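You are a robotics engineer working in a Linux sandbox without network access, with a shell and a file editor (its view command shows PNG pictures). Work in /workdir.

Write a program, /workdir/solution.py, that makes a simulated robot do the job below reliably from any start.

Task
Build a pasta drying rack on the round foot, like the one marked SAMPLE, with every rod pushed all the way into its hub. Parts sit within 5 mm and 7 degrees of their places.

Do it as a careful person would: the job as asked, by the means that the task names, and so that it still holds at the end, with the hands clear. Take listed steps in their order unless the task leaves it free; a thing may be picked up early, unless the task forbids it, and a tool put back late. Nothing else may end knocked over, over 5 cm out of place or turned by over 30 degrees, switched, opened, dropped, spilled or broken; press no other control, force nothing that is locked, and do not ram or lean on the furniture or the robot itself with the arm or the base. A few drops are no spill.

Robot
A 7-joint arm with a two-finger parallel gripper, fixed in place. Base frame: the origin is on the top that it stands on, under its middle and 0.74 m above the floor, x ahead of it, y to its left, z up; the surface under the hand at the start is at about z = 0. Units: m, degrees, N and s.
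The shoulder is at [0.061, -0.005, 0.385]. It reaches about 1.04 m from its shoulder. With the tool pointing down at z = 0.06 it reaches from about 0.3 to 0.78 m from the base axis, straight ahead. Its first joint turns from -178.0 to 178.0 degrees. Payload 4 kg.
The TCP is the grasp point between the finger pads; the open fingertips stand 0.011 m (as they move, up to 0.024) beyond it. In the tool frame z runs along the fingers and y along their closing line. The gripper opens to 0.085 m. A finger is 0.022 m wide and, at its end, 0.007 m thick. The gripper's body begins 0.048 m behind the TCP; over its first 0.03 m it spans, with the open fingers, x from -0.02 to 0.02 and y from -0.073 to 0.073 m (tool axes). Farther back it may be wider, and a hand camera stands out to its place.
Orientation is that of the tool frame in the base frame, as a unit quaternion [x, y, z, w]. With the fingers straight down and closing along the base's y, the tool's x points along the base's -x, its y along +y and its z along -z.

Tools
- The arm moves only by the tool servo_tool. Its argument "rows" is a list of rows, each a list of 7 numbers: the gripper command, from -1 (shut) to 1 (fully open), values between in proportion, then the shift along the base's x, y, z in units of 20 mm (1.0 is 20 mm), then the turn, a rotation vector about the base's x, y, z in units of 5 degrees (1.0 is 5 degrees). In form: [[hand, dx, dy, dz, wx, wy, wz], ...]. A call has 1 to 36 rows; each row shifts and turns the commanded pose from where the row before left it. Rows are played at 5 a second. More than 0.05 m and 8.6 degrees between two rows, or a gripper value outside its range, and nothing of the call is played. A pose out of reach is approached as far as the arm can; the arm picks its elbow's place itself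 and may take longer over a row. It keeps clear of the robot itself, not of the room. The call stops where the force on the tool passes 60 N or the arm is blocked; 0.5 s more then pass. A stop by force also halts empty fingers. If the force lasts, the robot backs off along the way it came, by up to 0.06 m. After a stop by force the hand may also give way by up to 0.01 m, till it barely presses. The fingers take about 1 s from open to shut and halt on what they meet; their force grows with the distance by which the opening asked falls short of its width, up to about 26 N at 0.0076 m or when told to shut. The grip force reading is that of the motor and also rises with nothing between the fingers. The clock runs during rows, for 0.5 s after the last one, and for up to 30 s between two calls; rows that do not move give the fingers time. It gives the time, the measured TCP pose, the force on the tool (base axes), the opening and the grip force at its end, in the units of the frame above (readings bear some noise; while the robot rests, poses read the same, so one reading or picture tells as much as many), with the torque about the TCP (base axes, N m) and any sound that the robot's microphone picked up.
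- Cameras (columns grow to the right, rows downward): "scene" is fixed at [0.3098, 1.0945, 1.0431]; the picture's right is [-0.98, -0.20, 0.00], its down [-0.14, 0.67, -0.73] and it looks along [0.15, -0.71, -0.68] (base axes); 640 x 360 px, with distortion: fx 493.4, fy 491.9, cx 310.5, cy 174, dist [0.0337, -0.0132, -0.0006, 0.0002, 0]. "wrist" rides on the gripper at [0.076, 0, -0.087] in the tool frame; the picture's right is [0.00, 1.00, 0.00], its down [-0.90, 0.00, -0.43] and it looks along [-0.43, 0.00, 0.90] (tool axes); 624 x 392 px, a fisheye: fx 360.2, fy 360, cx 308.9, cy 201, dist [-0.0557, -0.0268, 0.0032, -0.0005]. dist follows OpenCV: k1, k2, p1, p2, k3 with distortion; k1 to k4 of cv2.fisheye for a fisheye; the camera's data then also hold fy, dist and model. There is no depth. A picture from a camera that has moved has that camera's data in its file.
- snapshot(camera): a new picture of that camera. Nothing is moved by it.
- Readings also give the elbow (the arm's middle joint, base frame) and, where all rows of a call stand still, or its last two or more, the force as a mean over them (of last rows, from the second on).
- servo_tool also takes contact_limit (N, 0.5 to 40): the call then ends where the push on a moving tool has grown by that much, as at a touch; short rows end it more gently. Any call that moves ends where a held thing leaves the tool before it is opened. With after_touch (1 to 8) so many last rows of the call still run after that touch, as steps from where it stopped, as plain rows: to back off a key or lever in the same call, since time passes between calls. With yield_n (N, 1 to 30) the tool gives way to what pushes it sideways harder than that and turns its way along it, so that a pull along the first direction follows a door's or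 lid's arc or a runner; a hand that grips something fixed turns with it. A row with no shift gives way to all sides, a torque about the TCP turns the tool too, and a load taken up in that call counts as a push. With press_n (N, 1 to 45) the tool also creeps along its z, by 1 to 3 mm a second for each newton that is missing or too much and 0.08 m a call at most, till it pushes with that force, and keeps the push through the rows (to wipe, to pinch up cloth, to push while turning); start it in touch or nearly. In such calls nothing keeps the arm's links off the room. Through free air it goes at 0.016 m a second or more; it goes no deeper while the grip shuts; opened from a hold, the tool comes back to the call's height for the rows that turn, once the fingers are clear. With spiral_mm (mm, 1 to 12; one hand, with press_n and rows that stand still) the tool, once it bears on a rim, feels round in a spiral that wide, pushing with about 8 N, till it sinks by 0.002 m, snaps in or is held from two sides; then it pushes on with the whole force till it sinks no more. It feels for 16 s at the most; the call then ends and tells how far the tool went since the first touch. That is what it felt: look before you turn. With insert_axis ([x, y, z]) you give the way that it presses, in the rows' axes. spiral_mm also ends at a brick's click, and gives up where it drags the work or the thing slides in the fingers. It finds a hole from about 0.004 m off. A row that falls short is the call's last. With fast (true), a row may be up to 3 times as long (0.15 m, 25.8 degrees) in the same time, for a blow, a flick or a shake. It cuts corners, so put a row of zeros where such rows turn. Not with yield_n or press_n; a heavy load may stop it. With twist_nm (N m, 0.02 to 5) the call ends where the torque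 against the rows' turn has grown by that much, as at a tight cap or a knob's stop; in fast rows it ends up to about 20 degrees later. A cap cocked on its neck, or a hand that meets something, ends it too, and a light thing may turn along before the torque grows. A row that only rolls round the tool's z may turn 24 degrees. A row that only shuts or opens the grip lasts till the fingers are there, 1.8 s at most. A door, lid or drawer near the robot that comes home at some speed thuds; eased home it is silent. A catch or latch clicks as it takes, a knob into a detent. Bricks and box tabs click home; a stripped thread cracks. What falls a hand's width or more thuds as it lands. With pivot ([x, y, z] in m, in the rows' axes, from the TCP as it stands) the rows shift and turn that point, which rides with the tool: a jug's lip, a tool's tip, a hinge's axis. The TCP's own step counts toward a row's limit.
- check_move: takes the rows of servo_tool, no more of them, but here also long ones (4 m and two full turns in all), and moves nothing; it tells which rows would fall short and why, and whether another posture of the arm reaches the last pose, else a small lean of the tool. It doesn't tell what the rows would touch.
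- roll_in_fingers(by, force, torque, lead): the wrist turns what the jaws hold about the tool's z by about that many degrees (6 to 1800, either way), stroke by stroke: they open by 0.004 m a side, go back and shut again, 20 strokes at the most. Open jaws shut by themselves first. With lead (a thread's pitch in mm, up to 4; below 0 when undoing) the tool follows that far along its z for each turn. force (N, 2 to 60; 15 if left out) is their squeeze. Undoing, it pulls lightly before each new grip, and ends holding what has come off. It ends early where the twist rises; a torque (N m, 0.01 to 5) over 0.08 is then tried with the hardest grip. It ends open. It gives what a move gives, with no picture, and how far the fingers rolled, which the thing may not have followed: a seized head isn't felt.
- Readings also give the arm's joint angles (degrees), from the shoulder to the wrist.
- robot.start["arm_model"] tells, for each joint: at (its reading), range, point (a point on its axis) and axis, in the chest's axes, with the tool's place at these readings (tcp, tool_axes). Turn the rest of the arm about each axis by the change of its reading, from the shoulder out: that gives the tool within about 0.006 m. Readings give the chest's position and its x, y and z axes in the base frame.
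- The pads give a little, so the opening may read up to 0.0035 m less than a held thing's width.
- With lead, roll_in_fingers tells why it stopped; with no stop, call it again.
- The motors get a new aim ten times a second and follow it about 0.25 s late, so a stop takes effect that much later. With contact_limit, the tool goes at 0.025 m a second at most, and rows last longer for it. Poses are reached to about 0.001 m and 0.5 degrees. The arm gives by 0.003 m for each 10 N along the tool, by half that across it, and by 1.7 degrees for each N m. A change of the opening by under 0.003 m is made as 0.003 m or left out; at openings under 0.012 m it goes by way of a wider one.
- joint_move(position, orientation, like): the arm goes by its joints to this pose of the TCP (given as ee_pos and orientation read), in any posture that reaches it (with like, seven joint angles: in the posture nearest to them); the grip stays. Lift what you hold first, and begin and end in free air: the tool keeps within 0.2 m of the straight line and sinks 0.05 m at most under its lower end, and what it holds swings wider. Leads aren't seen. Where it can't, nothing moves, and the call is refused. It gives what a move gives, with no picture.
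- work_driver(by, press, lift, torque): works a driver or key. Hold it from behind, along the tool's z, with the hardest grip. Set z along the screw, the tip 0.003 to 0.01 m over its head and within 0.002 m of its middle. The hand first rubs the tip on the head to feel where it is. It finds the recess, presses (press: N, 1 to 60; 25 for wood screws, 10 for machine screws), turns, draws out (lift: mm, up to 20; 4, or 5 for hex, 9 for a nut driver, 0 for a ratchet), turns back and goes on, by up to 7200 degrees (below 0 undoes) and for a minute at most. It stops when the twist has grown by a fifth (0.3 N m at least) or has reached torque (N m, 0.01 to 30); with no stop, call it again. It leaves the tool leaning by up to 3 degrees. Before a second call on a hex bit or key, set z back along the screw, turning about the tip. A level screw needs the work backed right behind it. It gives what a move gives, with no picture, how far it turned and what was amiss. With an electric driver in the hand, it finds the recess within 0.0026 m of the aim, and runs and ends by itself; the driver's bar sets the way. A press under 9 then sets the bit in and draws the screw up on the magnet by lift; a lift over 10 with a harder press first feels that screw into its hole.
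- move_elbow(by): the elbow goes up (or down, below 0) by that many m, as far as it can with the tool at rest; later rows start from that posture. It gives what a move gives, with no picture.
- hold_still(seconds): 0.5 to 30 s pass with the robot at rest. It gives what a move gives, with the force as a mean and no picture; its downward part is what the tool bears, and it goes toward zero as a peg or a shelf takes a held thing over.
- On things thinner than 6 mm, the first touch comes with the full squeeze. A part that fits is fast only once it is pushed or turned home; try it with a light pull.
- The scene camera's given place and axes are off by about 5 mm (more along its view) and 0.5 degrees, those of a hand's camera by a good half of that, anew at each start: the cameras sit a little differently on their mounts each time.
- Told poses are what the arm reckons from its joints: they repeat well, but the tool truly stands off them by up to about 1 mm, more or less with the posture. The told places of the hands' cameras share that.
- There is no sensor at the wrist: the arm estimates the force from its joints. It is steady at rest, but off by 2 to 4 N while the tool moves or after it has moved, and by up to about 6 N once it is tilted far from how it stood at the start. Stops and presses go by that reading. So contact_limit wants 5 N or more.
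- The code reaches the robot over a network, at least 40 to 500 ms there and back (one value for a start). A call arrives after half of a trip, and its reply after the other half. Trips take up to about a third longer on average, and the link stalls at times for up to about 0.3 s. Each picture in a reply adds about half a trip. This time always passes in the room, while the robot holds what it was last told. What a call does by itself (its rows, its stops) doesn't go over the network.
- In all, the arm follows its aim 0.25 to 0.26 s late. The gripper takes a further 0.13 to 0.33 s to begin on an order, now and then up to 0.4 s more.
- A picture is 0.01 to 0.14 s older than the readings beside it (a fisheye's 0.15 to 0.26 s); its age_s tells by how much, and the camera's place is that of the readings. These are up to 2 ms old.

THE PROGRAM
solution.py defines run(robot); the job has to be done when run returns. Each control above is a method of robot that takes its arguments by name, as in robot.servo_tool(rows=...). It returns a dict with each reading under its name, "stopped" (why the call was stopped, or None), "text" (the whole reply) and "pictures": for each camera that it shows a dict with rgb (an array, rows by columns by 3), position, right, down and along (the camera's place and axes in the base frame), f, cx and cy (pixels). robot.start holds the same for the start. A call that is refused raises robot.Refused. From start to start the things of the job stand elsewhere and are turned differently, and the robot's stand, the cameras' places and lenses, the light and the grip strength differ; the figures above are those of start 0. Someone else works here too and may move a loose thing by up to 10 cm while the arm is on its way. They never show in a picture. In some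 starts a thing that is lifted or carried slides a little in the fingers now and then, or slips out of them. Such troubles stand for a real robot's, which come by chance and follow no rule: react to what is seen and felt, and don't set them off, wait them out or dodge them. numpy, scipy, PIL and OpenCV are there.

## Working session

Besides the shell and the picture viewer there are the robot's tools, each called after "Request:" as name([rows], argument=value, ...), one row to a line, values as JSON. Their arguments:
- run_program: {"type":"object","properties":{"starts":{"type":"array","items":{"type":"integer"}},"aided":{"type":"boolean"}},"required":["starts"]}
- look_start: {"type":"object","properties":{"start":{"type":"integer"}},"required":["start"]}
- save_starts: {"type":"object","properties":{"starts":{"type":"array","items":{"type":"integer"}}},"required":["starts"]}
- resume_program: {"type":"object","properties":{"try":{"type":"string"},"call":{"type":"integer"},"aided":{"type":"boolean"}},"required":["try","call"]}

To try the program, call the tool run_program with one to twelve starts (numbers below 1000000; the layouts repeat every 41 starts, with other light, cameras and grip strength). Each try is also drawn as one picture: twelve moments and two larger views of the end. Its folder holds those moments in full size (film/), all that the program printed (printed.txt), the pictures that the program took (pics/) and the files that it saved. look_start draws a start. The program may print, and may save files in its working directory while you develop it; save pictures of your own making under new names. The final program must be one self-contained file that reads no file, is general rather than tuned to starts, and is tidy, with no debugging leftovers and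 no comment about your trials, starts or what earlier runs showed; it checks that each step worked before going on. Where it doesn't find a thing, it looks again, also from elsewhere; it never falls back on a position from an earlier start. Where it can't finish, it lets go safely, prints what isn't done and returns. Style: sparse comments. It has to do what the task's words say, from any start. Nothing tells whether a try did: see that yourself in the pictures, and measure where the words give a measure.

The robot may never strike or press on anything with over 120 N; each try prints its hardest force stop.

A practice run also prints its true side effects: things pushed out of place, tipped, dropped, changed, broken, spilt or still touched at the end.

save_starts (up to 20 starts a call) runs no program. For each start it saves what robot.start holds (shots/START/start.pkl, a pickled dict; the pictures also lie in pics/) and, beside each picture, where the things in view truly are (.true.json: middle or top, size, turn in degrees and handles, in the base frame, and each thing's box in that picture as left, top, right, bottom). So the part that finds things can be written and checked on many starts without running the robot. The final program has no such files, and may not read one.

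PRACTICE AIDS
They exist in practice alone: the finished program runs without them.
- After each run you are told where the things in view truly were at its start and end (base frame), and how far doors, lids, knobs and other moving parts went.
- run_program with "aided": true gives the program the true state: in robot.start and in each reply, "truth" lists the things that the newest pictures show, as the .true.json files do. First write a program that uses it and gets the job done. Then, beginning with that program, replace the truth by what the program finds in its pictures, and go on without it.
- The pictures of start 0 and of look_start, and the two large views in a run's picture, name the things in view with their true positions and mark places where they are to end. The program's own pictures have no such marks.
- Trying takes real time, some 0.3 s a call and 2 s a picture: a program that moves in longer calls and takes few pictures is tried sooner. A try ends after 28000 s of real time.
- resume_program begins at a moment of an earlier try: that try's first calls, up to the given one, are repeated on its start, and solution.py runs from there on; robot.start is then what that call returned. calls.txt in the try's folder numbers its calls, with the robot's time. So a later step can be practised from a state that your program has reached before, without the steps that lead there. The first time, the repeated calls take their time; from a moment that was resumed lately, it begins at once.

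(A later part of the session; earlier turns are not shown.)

View /workdir/pics/a.png

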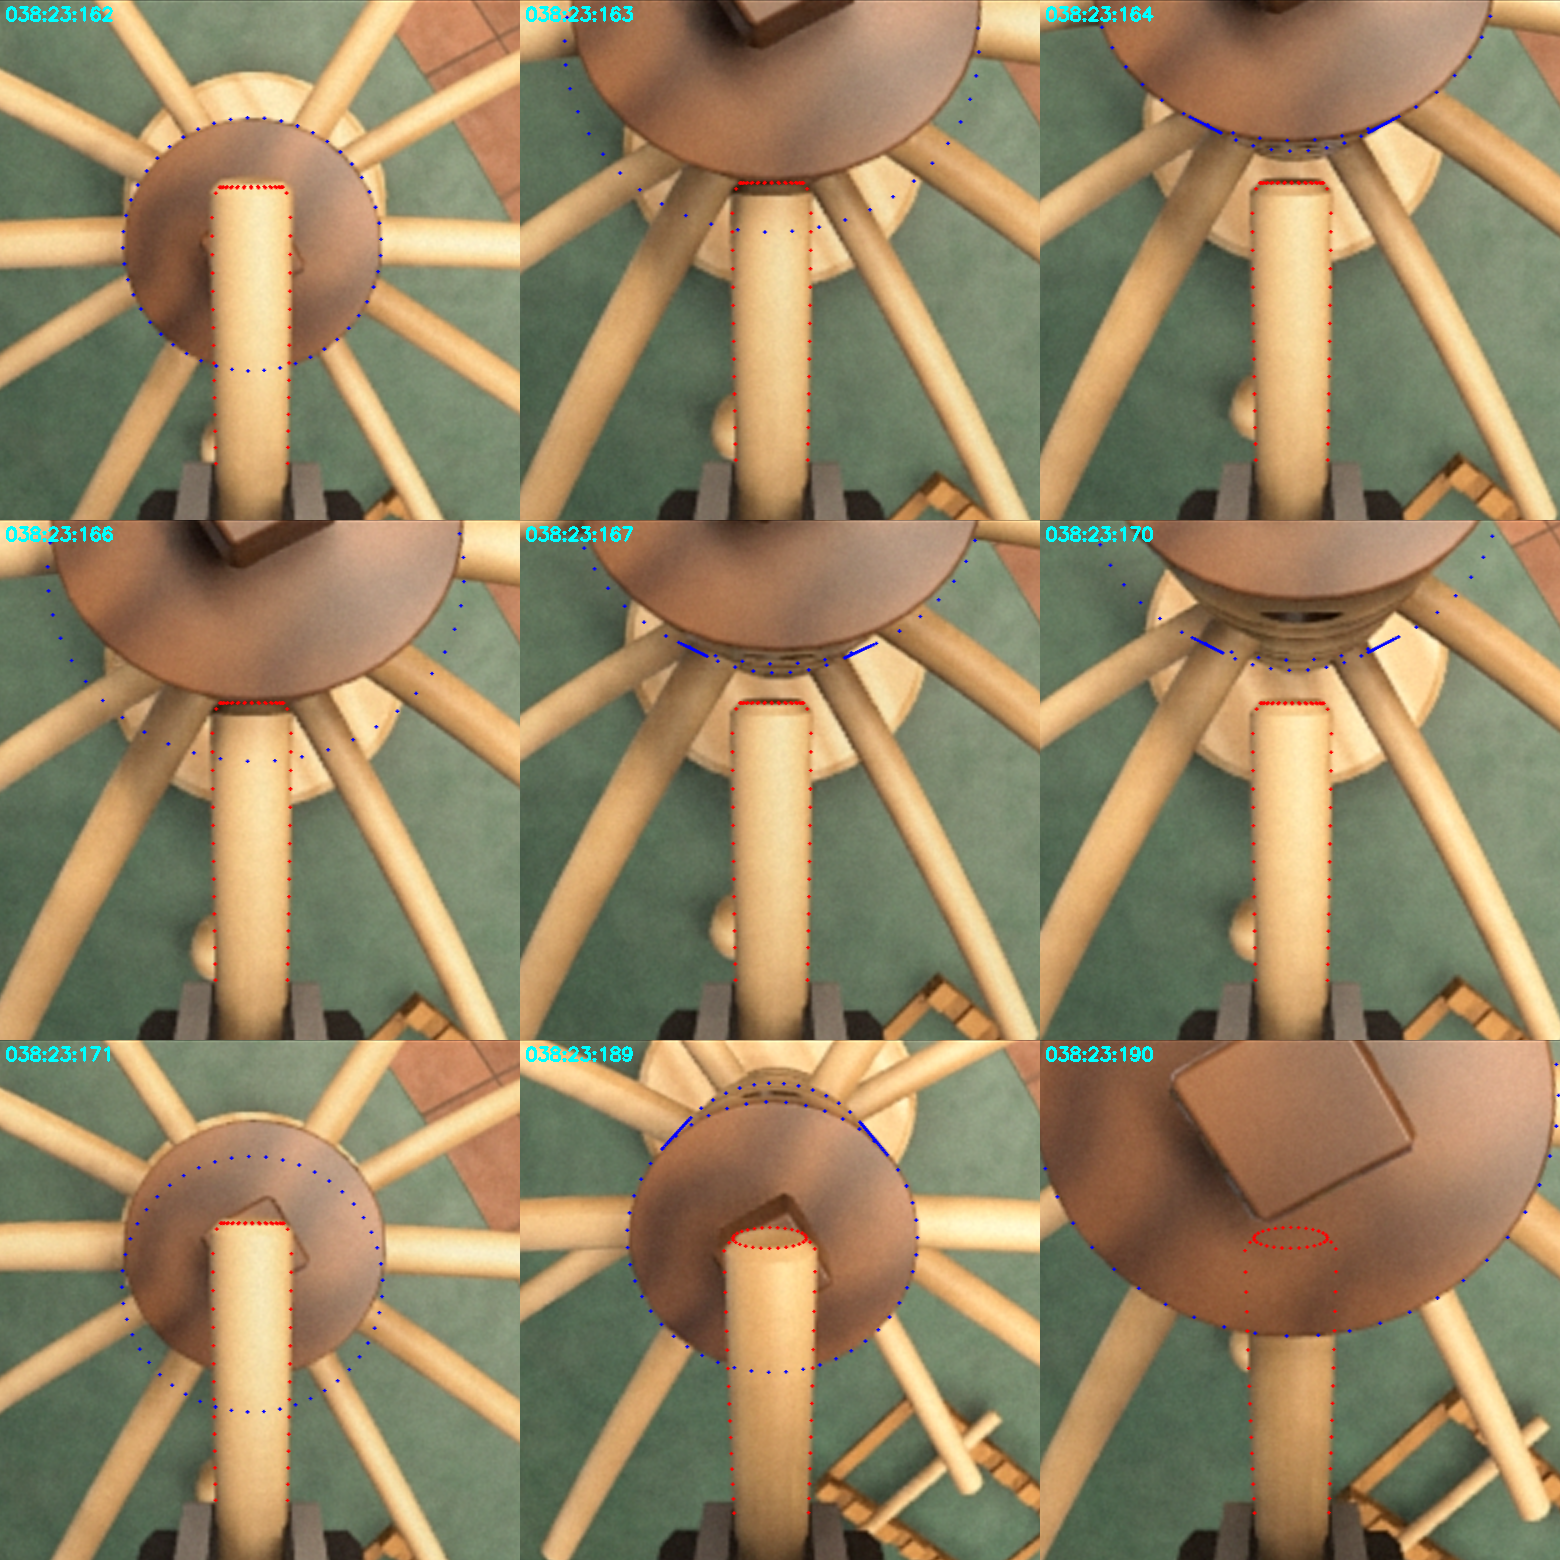

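```bash
cd /workdir && wc -l src/*.py && cat src/p1_base.py src/p2_cam.py src/p2b_find.py
```

```text
  133 src/p1_base.py
   78 src/p2_cam.py
  143 src/p2b_find.py
  225 src/p2c_fit.py
  289 src/p3_kin.py
   87 src/p4_arm.py
  861 src/p5_job.py
 1816 total
"""Builds the pasta drying rack: post, three hubs with four rods each, and the knob.

A pose is (x, y, z, heading, pitch, roll). Heading is where the camera's side of the hand
faces, pitch tips the fingers that way, and roll leans the hand about the heading.
"""
import contextlib
import functools
import itertools

import cv2
import numpy as np
from scipy import ndimage
from scipy.spatial.transform import Rotation as Rot

UP = np.array([0., 0., 1.])
FLIP = np.diag([1., -1., -1.])

ORDER = ('foot', 'post', 'hub', 'hub', 'hub', 'knob')
PEG_HALF, PEG_H = 0.0075, 0.014
RADIUS = {'foot': 0.082, 'post': 0.020, 'hub': 0.028, 'knob': 0.016, 'rod': 0.006}
HEIGHT = {'foot': 0.0245, 'post': 0.150, 'hub': 0.046, 'knob': 0.042}
MIDDLE = {'foot': 0.012, 'post': 0.080, 'hub': 0.023, 'knob': 0.020, 'rod': 0.}
RESTING_TILTS = {'foot': (0,), 'post': (0, 90), 'hub': (0, 90, 146, 180), 'knob': (0, 90, 180), 'rod': (90,)}
PEG_TURN = {'foot': 0., 'post': 0., 'hub': 30.}
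PROFILE = {
    'foot': [(0, 0), (0.082, 0), (0.082, 0.018), (0.076, 0.0245), (0, 0.0245)],
    'post': [(0, 0), (0.02, 0), (0.02, 0.016), (0.0138, 0.034), (0.0138, 0.129), (0.02, 0.143), (0.02, 0.15), (0, 0.15)],
    'hub': [(0, 0), (0.0278, 0), (0.0278, 0.0458), (0, 0.0458)],
    'knob': [(0, 0), (0.016, 0), (0.016, 0.028), (0.011, 0.037), (0, 0.042)],
    'rod': [(0, -0.08), (0.0048, -0.08), (0.006, -0.0782), (0.006, 0.0782), (0.0048, 0.08), (0, 0.08)]}
SHAFT_R = 0.014
ROD_HALF, NOSE, CRADLE_Z, SLOT_GAP = 0.080, 0.070, 0.018, 0.032
HOLE_Z, HOLE_END, DROOP = 0.029, 0.008, 2.6


class Trouble(Exception):
    """A step could not be done."""


class NoWay(Trouble):
    """The arm cannot get to a place."""


def unit(v):
    return v / np.linalg.norm(v, axis=-1, keepdims=True)


def dot(a, b):
    return np.sum(a * b, axis=-1)


def toward(degrees):
    a = np.radians(degrees)
    return np.stack([np.cos(a), np.sin(a), 0 * a], -1)


def bearing(v):
    return np.degrees(np.arctan2(v[..., 1], v[..., 0]))


def flat(v):
    return np.hypot(v[..., 0], v[..., 1])


def wrap(a, period=360.):
    return (a + period / 2) % period - period / 2


def at(p, z):
    return np.array([p[0], p[1], z])


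def spin(rotvec):
    return Rot.from_rotvec(rotvec, degrees=True).as_matrix()


def grid(*axes):
    return np.array(list(itertools.product(*axes)), float)


class Part:
    """A part's place: its base (a rod's middle) and its axes, with z along its length."""

    def __init__(self, kind, p, R=np.eye(3), cradled=False):
        self.kind, self.p, self.R, self.cradled = kind, p, R, cradled

    @classmethod
    def standing(cls, kind, p, yaw=0.):
        return cls(kind, p, spin(UP * yaw))

    @classmethod
    def lying(cls, kind, p, direction, tilt=90.):
        return cls(kind, p, spin(UP * (direction + 90.)) @ spin([tilt, 0, 0]))

    @classmethod
    def resting(cls, kind, spot, direction, tilt):
        """The part with its middle over the spot and its lowest point at the spot's height."""
        part = cls.lying(kind, spot, direction, tilt)
        r, z = np.array(PROFILE[kind] + ([(PEG_HALF, HEIGHT[kind] + PEG_H)] if kind in PEG_TURN else [])).T
        part.p = spot + at(-MIDDLE[kind] * part.axis, (r * flat(part.axis) - z * part.axis[2]).max())
        return part

    @property
    def yaw(self):
        return bearing(self.R[:, 0])

    @property
    def axis(self):
        return self.R[:, 2]

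    @property
    def upright(self):
        return self.kind != 'rod' and self.axis[2] > 0.993

    @property
    def middle(self):
        return self.point(MIDDLE[self.kind])

    def point(self, along):
        return self.p + along * self.axis

    def seen_from(self, p, R):
        return Part(self.kind, (self.p - p) @ R, R.T @ self.R)

    def carried_to(self, p, R):
        return Part(self.kind, p + R @ self.p, R @ self.R)

    def balls(self):
        if self.kind == 'foot':
            return np.c_[self.point(0.012) + 0.066 * toward(np.arange(0, 360, 20.)) @ self.R.T, np.full(18, 0.018)]
        along, r = {'rod': (np.linspace(-0.074, 0.074, 13), 0.008), 'post': (np.linspace(0.012, 0.148, 8), 0.023),
                    'hub': ([0.023], 0.036), 'knob': ([0.019], 0.024)}[self.kind]
        return np.array([[*self.point(z), r] for z in along])


# ---------------------------------------------------------------- pictures

def tip_depth(opening):
    return np.interp(opening, [0.015, 0.026, 0.04, 0.056, 0.085], [0.0244, 0.0239, 0.0225, 0.0197, 0.011])


def sample(image, uv):
    flat_uv = uv.reshape(-1, 2).astype(np.float32)
    maps = np.pad(flat_uv, ((0, 512 - len(flat_uv) % 512), (0, 0))).reshape(-1, 512, 2)
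    out = cv2.remap(image, maps, None, cv2.INTER_LINEAR, borderMode=cv2.BORDER_REPLICATE)
    return out.reshape((-1,) + image.shape[2:])[:len(flat_uv)].reshape(uv.shape[:-1] + image.shape[2:])


def lens_frame(picture):
    return np.asarray(picture['position'], float), np.array([picture[k] for k in ('right', 'down', 'along')], float)


class View:
    """A picture of the wrist camera with the hand's pose at that moment."""

    def __init__(self, picture, p, R, opening, mount):
        self.lens, self.p, self.R, self.opening = picture, p, R, opening
        self.rgb = np.asarray(picture['rgb'], np.float32)
        self.smooth = cv2.GaussianBlur(self.rgb, (0, 0), 0.7)
        red, green, blue = np.log(self.smooth + 15).transpose(2, 0, 1)
        table = (2 * green - red - blue > 0.15) & (red < green + 0.02) & (self.smooth[..., 1] > 50)
        tint = red - green - (np.median((red - green)[table]) if table.mean() > 0.03 else -0.13)
        glare = (self.smooth[..., 0] - max(np.percentile(self.smooth[..., 0], 99.8), 215) + 24) / 14
        self.wood = np.clip(np.maximum((tint - 0.09) / 0.07, glare), 0, 1)
        self.table = np.float32(table) * (1 - self.wood)
        self.walnut = self.wood * (self.smooth[..., 1] < 0.7 * np.median(self.smooth[..., 1][table | ~table.any()]))
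        self.inland = cv2.distanceTransform(np.uint8(self.wood > 0.5), cv2.DIST_L2, 3)
        self.hidden = None
        self.remount(mount)

    def remount(self, mount):
        """Applies the camera's offset (m) and turn (degrees) from its told place."""
        eye, told = lens_frame(self.lens)
        self.eye = eye + mount[:3] @ told
        self.axes = spin(mount[3:]) @ told

    def pixels(self, points):
        q, c = (points - self.eye) @ self.axes.T, self.lens
        r = flat(q) + 1e-12
        t = np.minimum(np.arctan2(r, q[..., 2]), 1.3)
        s = t * np.polyval(np.r_[np.ravel(c['dist'])[3::-1], 1], t * t) / r
        return np.stack([c['f'] * q[..., 0] * s + c['cx'], c['fy'] * q[..., 1] * s + c['cy']], -1)

    def hide(self, bars):
        """Leaves out of the picture what these bars (end, end, radius) cover."""
        self.hidden = np.zeros(self.wood.shape, np.float32)
        for bar in bars:
            points = np.linspace(bar[:3], bar[3:6], 40)
            for (u, v), distance in zip(self.pixels(points), np.linalg.norm(points - self.eye, axis=1)):
                cv2.circle(self.hidden, (int(u), int(v)), int(self.lens['f'] * (bar[6] + 0.003) / distance), 1., -1)

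    def sees(self, points, uv):
        """Which points are in the picture and neither hidden nor behind the fingers."""
        size = np.array(self.rgb.shape[1::-1])
        seen = np.all((uv > 3) & (uv < size - 4), -1) & (flat(uv - size / 2) < 0.53 * size[0])
        if self.hidden is not None:
            seen &= sample(self.hidden, uv) < 0.5
        eye, ray = (self.eye - self.p) @ self.R, (points - self.eye) @ self.R
        half, tip = self.opening / 2, tip_depth(self.opening) + 0.002
        for x in (0.013, 0.004, -0.004, -0.013):
            t = (x - eye[0]) / np.minimum(ray[..., 0], -1e-6)
            y, z = np.abs(eye[1] + t * ray[..., 1]), eye[2] + t * ray[..., 2]
            outer = half + 0.011 + np.maximum(tip - 0.028 - z, 0) * 1.5
            inner = half - 0.002 - np.maximum(tip - 0.042 - z, 0) * 1.5
            seen &= ~((t < 1) & (z < tip) & (y > inner) & (y < outer))
        return seen

    def read(self, image, points):
        """The image's values at the points, and which of them can be seen."""
        uv = self.pixels(points)
        return sample(image, uv), self.sees(points, uv)


# ---------------------------------------------------------------- finding things

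def silhouette(kind):
    """Points (angle from the camera's side, radius, height) on the outline of a standing part."""
    if kind == 'sample':
        column = [(a, 0.028, z) for a in (-90, 90) for z in (0.18, 0.22, 0.26, 0.3)]
        shaft = [(a, SHAFT_R, z) for a in (-90, 90) for z in (0.1, 0.13, 0.15)]
        return np.r_[silhouette('foot'), column, shaft]
    r, h = RADIUS[kind], HEIGHT[kind]
    top = {'knob': 0.032, 'foot': 0.021}.get(kind, h)
    ring = [(a, r, 0. if abs(a) < 90 else top) for a in range(-165, 180, 30)]
    if kind == 'post':
        return np.array(ring + [(a, SHAFT_R, z) for a in (-90, 90) for z in (0.04, 0.06, 0.08, 0.1, 0.12)])
    return np.array(ring + [(a, r, top / 2) for a in (-90, 90)])


def likeness(kind, views, spots):
    """How well wood inside and table outside the outline fit a part standing at each spot."""
    angle, r, z = silhouette(kind).T
    total, weight, solid = np.zeros(len(spots)), np.full(len(spots), 0.1), np.ones(len(spots))
    for view in views:
        to_eye = view.eye - spots
        distance = np.linalg.norm(to_eye, axis=1)
        out = toward(bearing(to_eye)[:, None] + angle)
        blur = out * (0.002 + 0.008 * distance[:, None, None])
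        rim = spots[:, None] + out * r[:, None] + z[:, None] * UP
        core = spots[:, None] + np.linspace(0.01, z.max(), 8)[:, None] * UP
        wood, seen = view.read(view.wood, core)
        solid = np.minimum(solid, 1 - ((1 - wood) * seen).mean(1))
        share, means = to_eye[:, 2] / distance * seen.mean(1), []
        for points in (rim - 0.7 * blur, rim + blur):
            wood, seen = view.read(view.wood, points)
            means.append((wood * seen).sum(1) / np.maximum(seen.sum(1), 1))
            share = share * seen.mean(1)
        total += share * means[0] ** 3 * (1 - means[1])
        weight += share
    return total / weight * solid ** 3


def table_spots(step):
    spots = grid(np.arange(-0.5, 1.1, step), np.arange(-0.9, 1.0, step), [0])
    return spots[(flat(spots - SHOULDER) < 1.02) & (flat(spots - SHOULDER) > 0.1)]


def find_standing(kind, views, count=1, taken=(), around=None):
    """The best places (score, spot) for a kind of part, away from the taken (spot, radius)."""
    size = RADIUS.get(kind, 0.082)
    step = 0.004 if size < 0.05 else 0.006
    spots = table_spots(step)
    if around is not None:
        spots = spots[flat(spots - around[0]) < around[1]]
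    for spot, radius in taken:
        spots = spots[flat(spots - spot) > radius + size - 0.008]
    votes = np.zeros(len(spots))
    for view in views:
        inland, seen = view.read(view.inland, spots + 0.02 * UP)
        inland = inland * np.linalg.norm(spots - view.eye, axis=1) / view.lens['f'] / size
        votes += seen * np.where((inland > 0.3) & (inland < 2.2), 1, -0.9)
    spots, found = spots[votes > 0], []
    scores = likeness(kind, views, spots) if len(spots) else []
    while len(found) < count and len(spots):
        close = spots[np.argmax(scores)] + grid(*[np.linspace(-step, step, 9)] * 2, [0])
        fine = likeness(kind, views, close)
        found.append((fine.max(), close[fine > fine.max() - 0.01].mean(0)))
        keep = flat(spots - found[-1][1]) > 2 * size - 0.008
        spots, scores = spots[keep], scores[keep]
    return found


def share_of(views, name, points):
    """The mean of one of the views' masks at each point, over the views that show it."""
    values, seen = np.array([view.read(getattr(view, name), points) for view in views]).swapaxes(0, 1)
    return (values * seen).sum(0) / np.maximum(seen.sum(0), 1)


def find_sample(views):
    """The best place (score, spot) for a foot that has dark hubs above it."""
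    column = np.linspace(0.18, 0.31, 12)[:, None] * UP
    found = [(score * min(share_of(views, 'walnut', spot + column).mean() / 0.12, 1), spot)
             for score, spot in find_standing('sample', views, 4, around=(SHOULDER, 0.8))]
    return max(found, key=lambda f: f[0], default=(0, None))


def plan_view(views, z, origin, shape, step):
    """The brightness of the plane at height z as seen from above, and where it was seen."""
    points = np.dstack([*(np.mgrid[:shape[0], :shape[1]] * step + np.reshape(origin[:2], (2, 1, 1))), np.full(shape, z)])
    total, weight = np.zeros(shape), np.full(shape, 1e-9)
    for view in views:
        red, seen = view.read(view.smooth[..., 0] * (0.5 + 0.5 * view.wood), points)
        w = seen * ((view.eye[2] - z) / dot(points - view.eye, points - view.eye)) ** 3
        total += w * red
        weight += w
    return np.float32(total / weight), weight > 1e-6


def best_matches(picture, pattern, size, step, count, apart):
    """Best places (score, row and column, angle) of a pattern(along, across) turned any way."""
    half = int(size / step)
    u = np.moveaxis(np.mgrid[-half:half + 1, -half:half + 1] * step, 0, -1)
    angles, scores = np.arange(0, 180, 3), []
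    for a in angles:
        wanted, mask = pattern(u @ toward(a)[:2], u @ toward(a + 90)[:2])
        mask = np.float32(mask / mask.sum())
        wanted = np.float32(wanted - (wanted * mask).sum()) * mask
        match, mean, square = (cv2.filter2D(p, -1, k) for p, k in ((picture, wanted), (picture, mask), (picture ** 2, mask)))
        scores.append(match / np.sqrt((square - mean ** 2 + 200) * (wanted ** 2).sum() / mask.max()))
    turn, scores, found = np.argmax(scores, 0), np.max(scores, 0), []
    for _ in range(count):
        i = np.unravel_index(scores.argmax(), scores.shape)
        found.append((scores[i], np.array(i), angles[turn[i]]))
        cv2.circle(scores, (int(i[1]), int(i[0])), int(apart / step), -1., -1)
    return found


def cradle_pattern(along, across):
    rods = (np.abs(wrap(across - SLOT_GAP / 2, SLOT_GAP)) < 0.0065) & (np.abs(across) < 0.09) & (np.abs(along) < ROD_HALF)
    rails = (np.abs(np.abs(along) - 0.05) < 0.008) & (np.abs(across) < 0.1)
    return np.maximum(rods, 0.6 * rails), (np.abs(along) < 0.095) & (np.abs(across) < 0.125)


def find_cradles(views):
    """The two best places (score, middle, direction of the rods) of full cradles."""
    origin, step = np.array([-0.35, -0.85, CRADLE_Z]), 0.003
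    picture, _ = plan_view(views, CRADLE_Z, origin, (450, 570), step)
    found = best_matches(picture, cradle_pattern, 0.16, step, 2, 0.16)
    return [(score, origin + np.r_[i, 0] * step, angle) for score, i, angle in found]


def stray_wood(kind, views):
    """Middles of the patches of wood on the table that could be such a part, likeliest first."""
    step = 0.003
    points = np.dstack([*(np.mgrid[-120:360, -290:320] * step), np.full((480, 610), RADIUS[kind])])
    wood, table = (share_of(views, name, points) for name in ('wood', 'table'))
    labels, _ = ndimage.label(ndimage.binary_opening(wood > 0.8))
    area, found = 2 * RADIUS[kind] * HEIGHT.get(kind, 2 * ROD_HALF) / step ** 2, []
    for label, count in enumerate(np.bincount(labels.ravel())):
        if label and area / 8 < count < 4 * area:
            patch = labels == label
            around = table[ndimage.binary_dilation(patch, iterations=6) & ~patch].mean()
            found.append((around * min(count / area, area / count) ** 0.5, at(points[patch].mean(0), 0)))
    return [spot for score, spot in sorted(found, key=lambda f: -f[0]) if score > 0.15]
```

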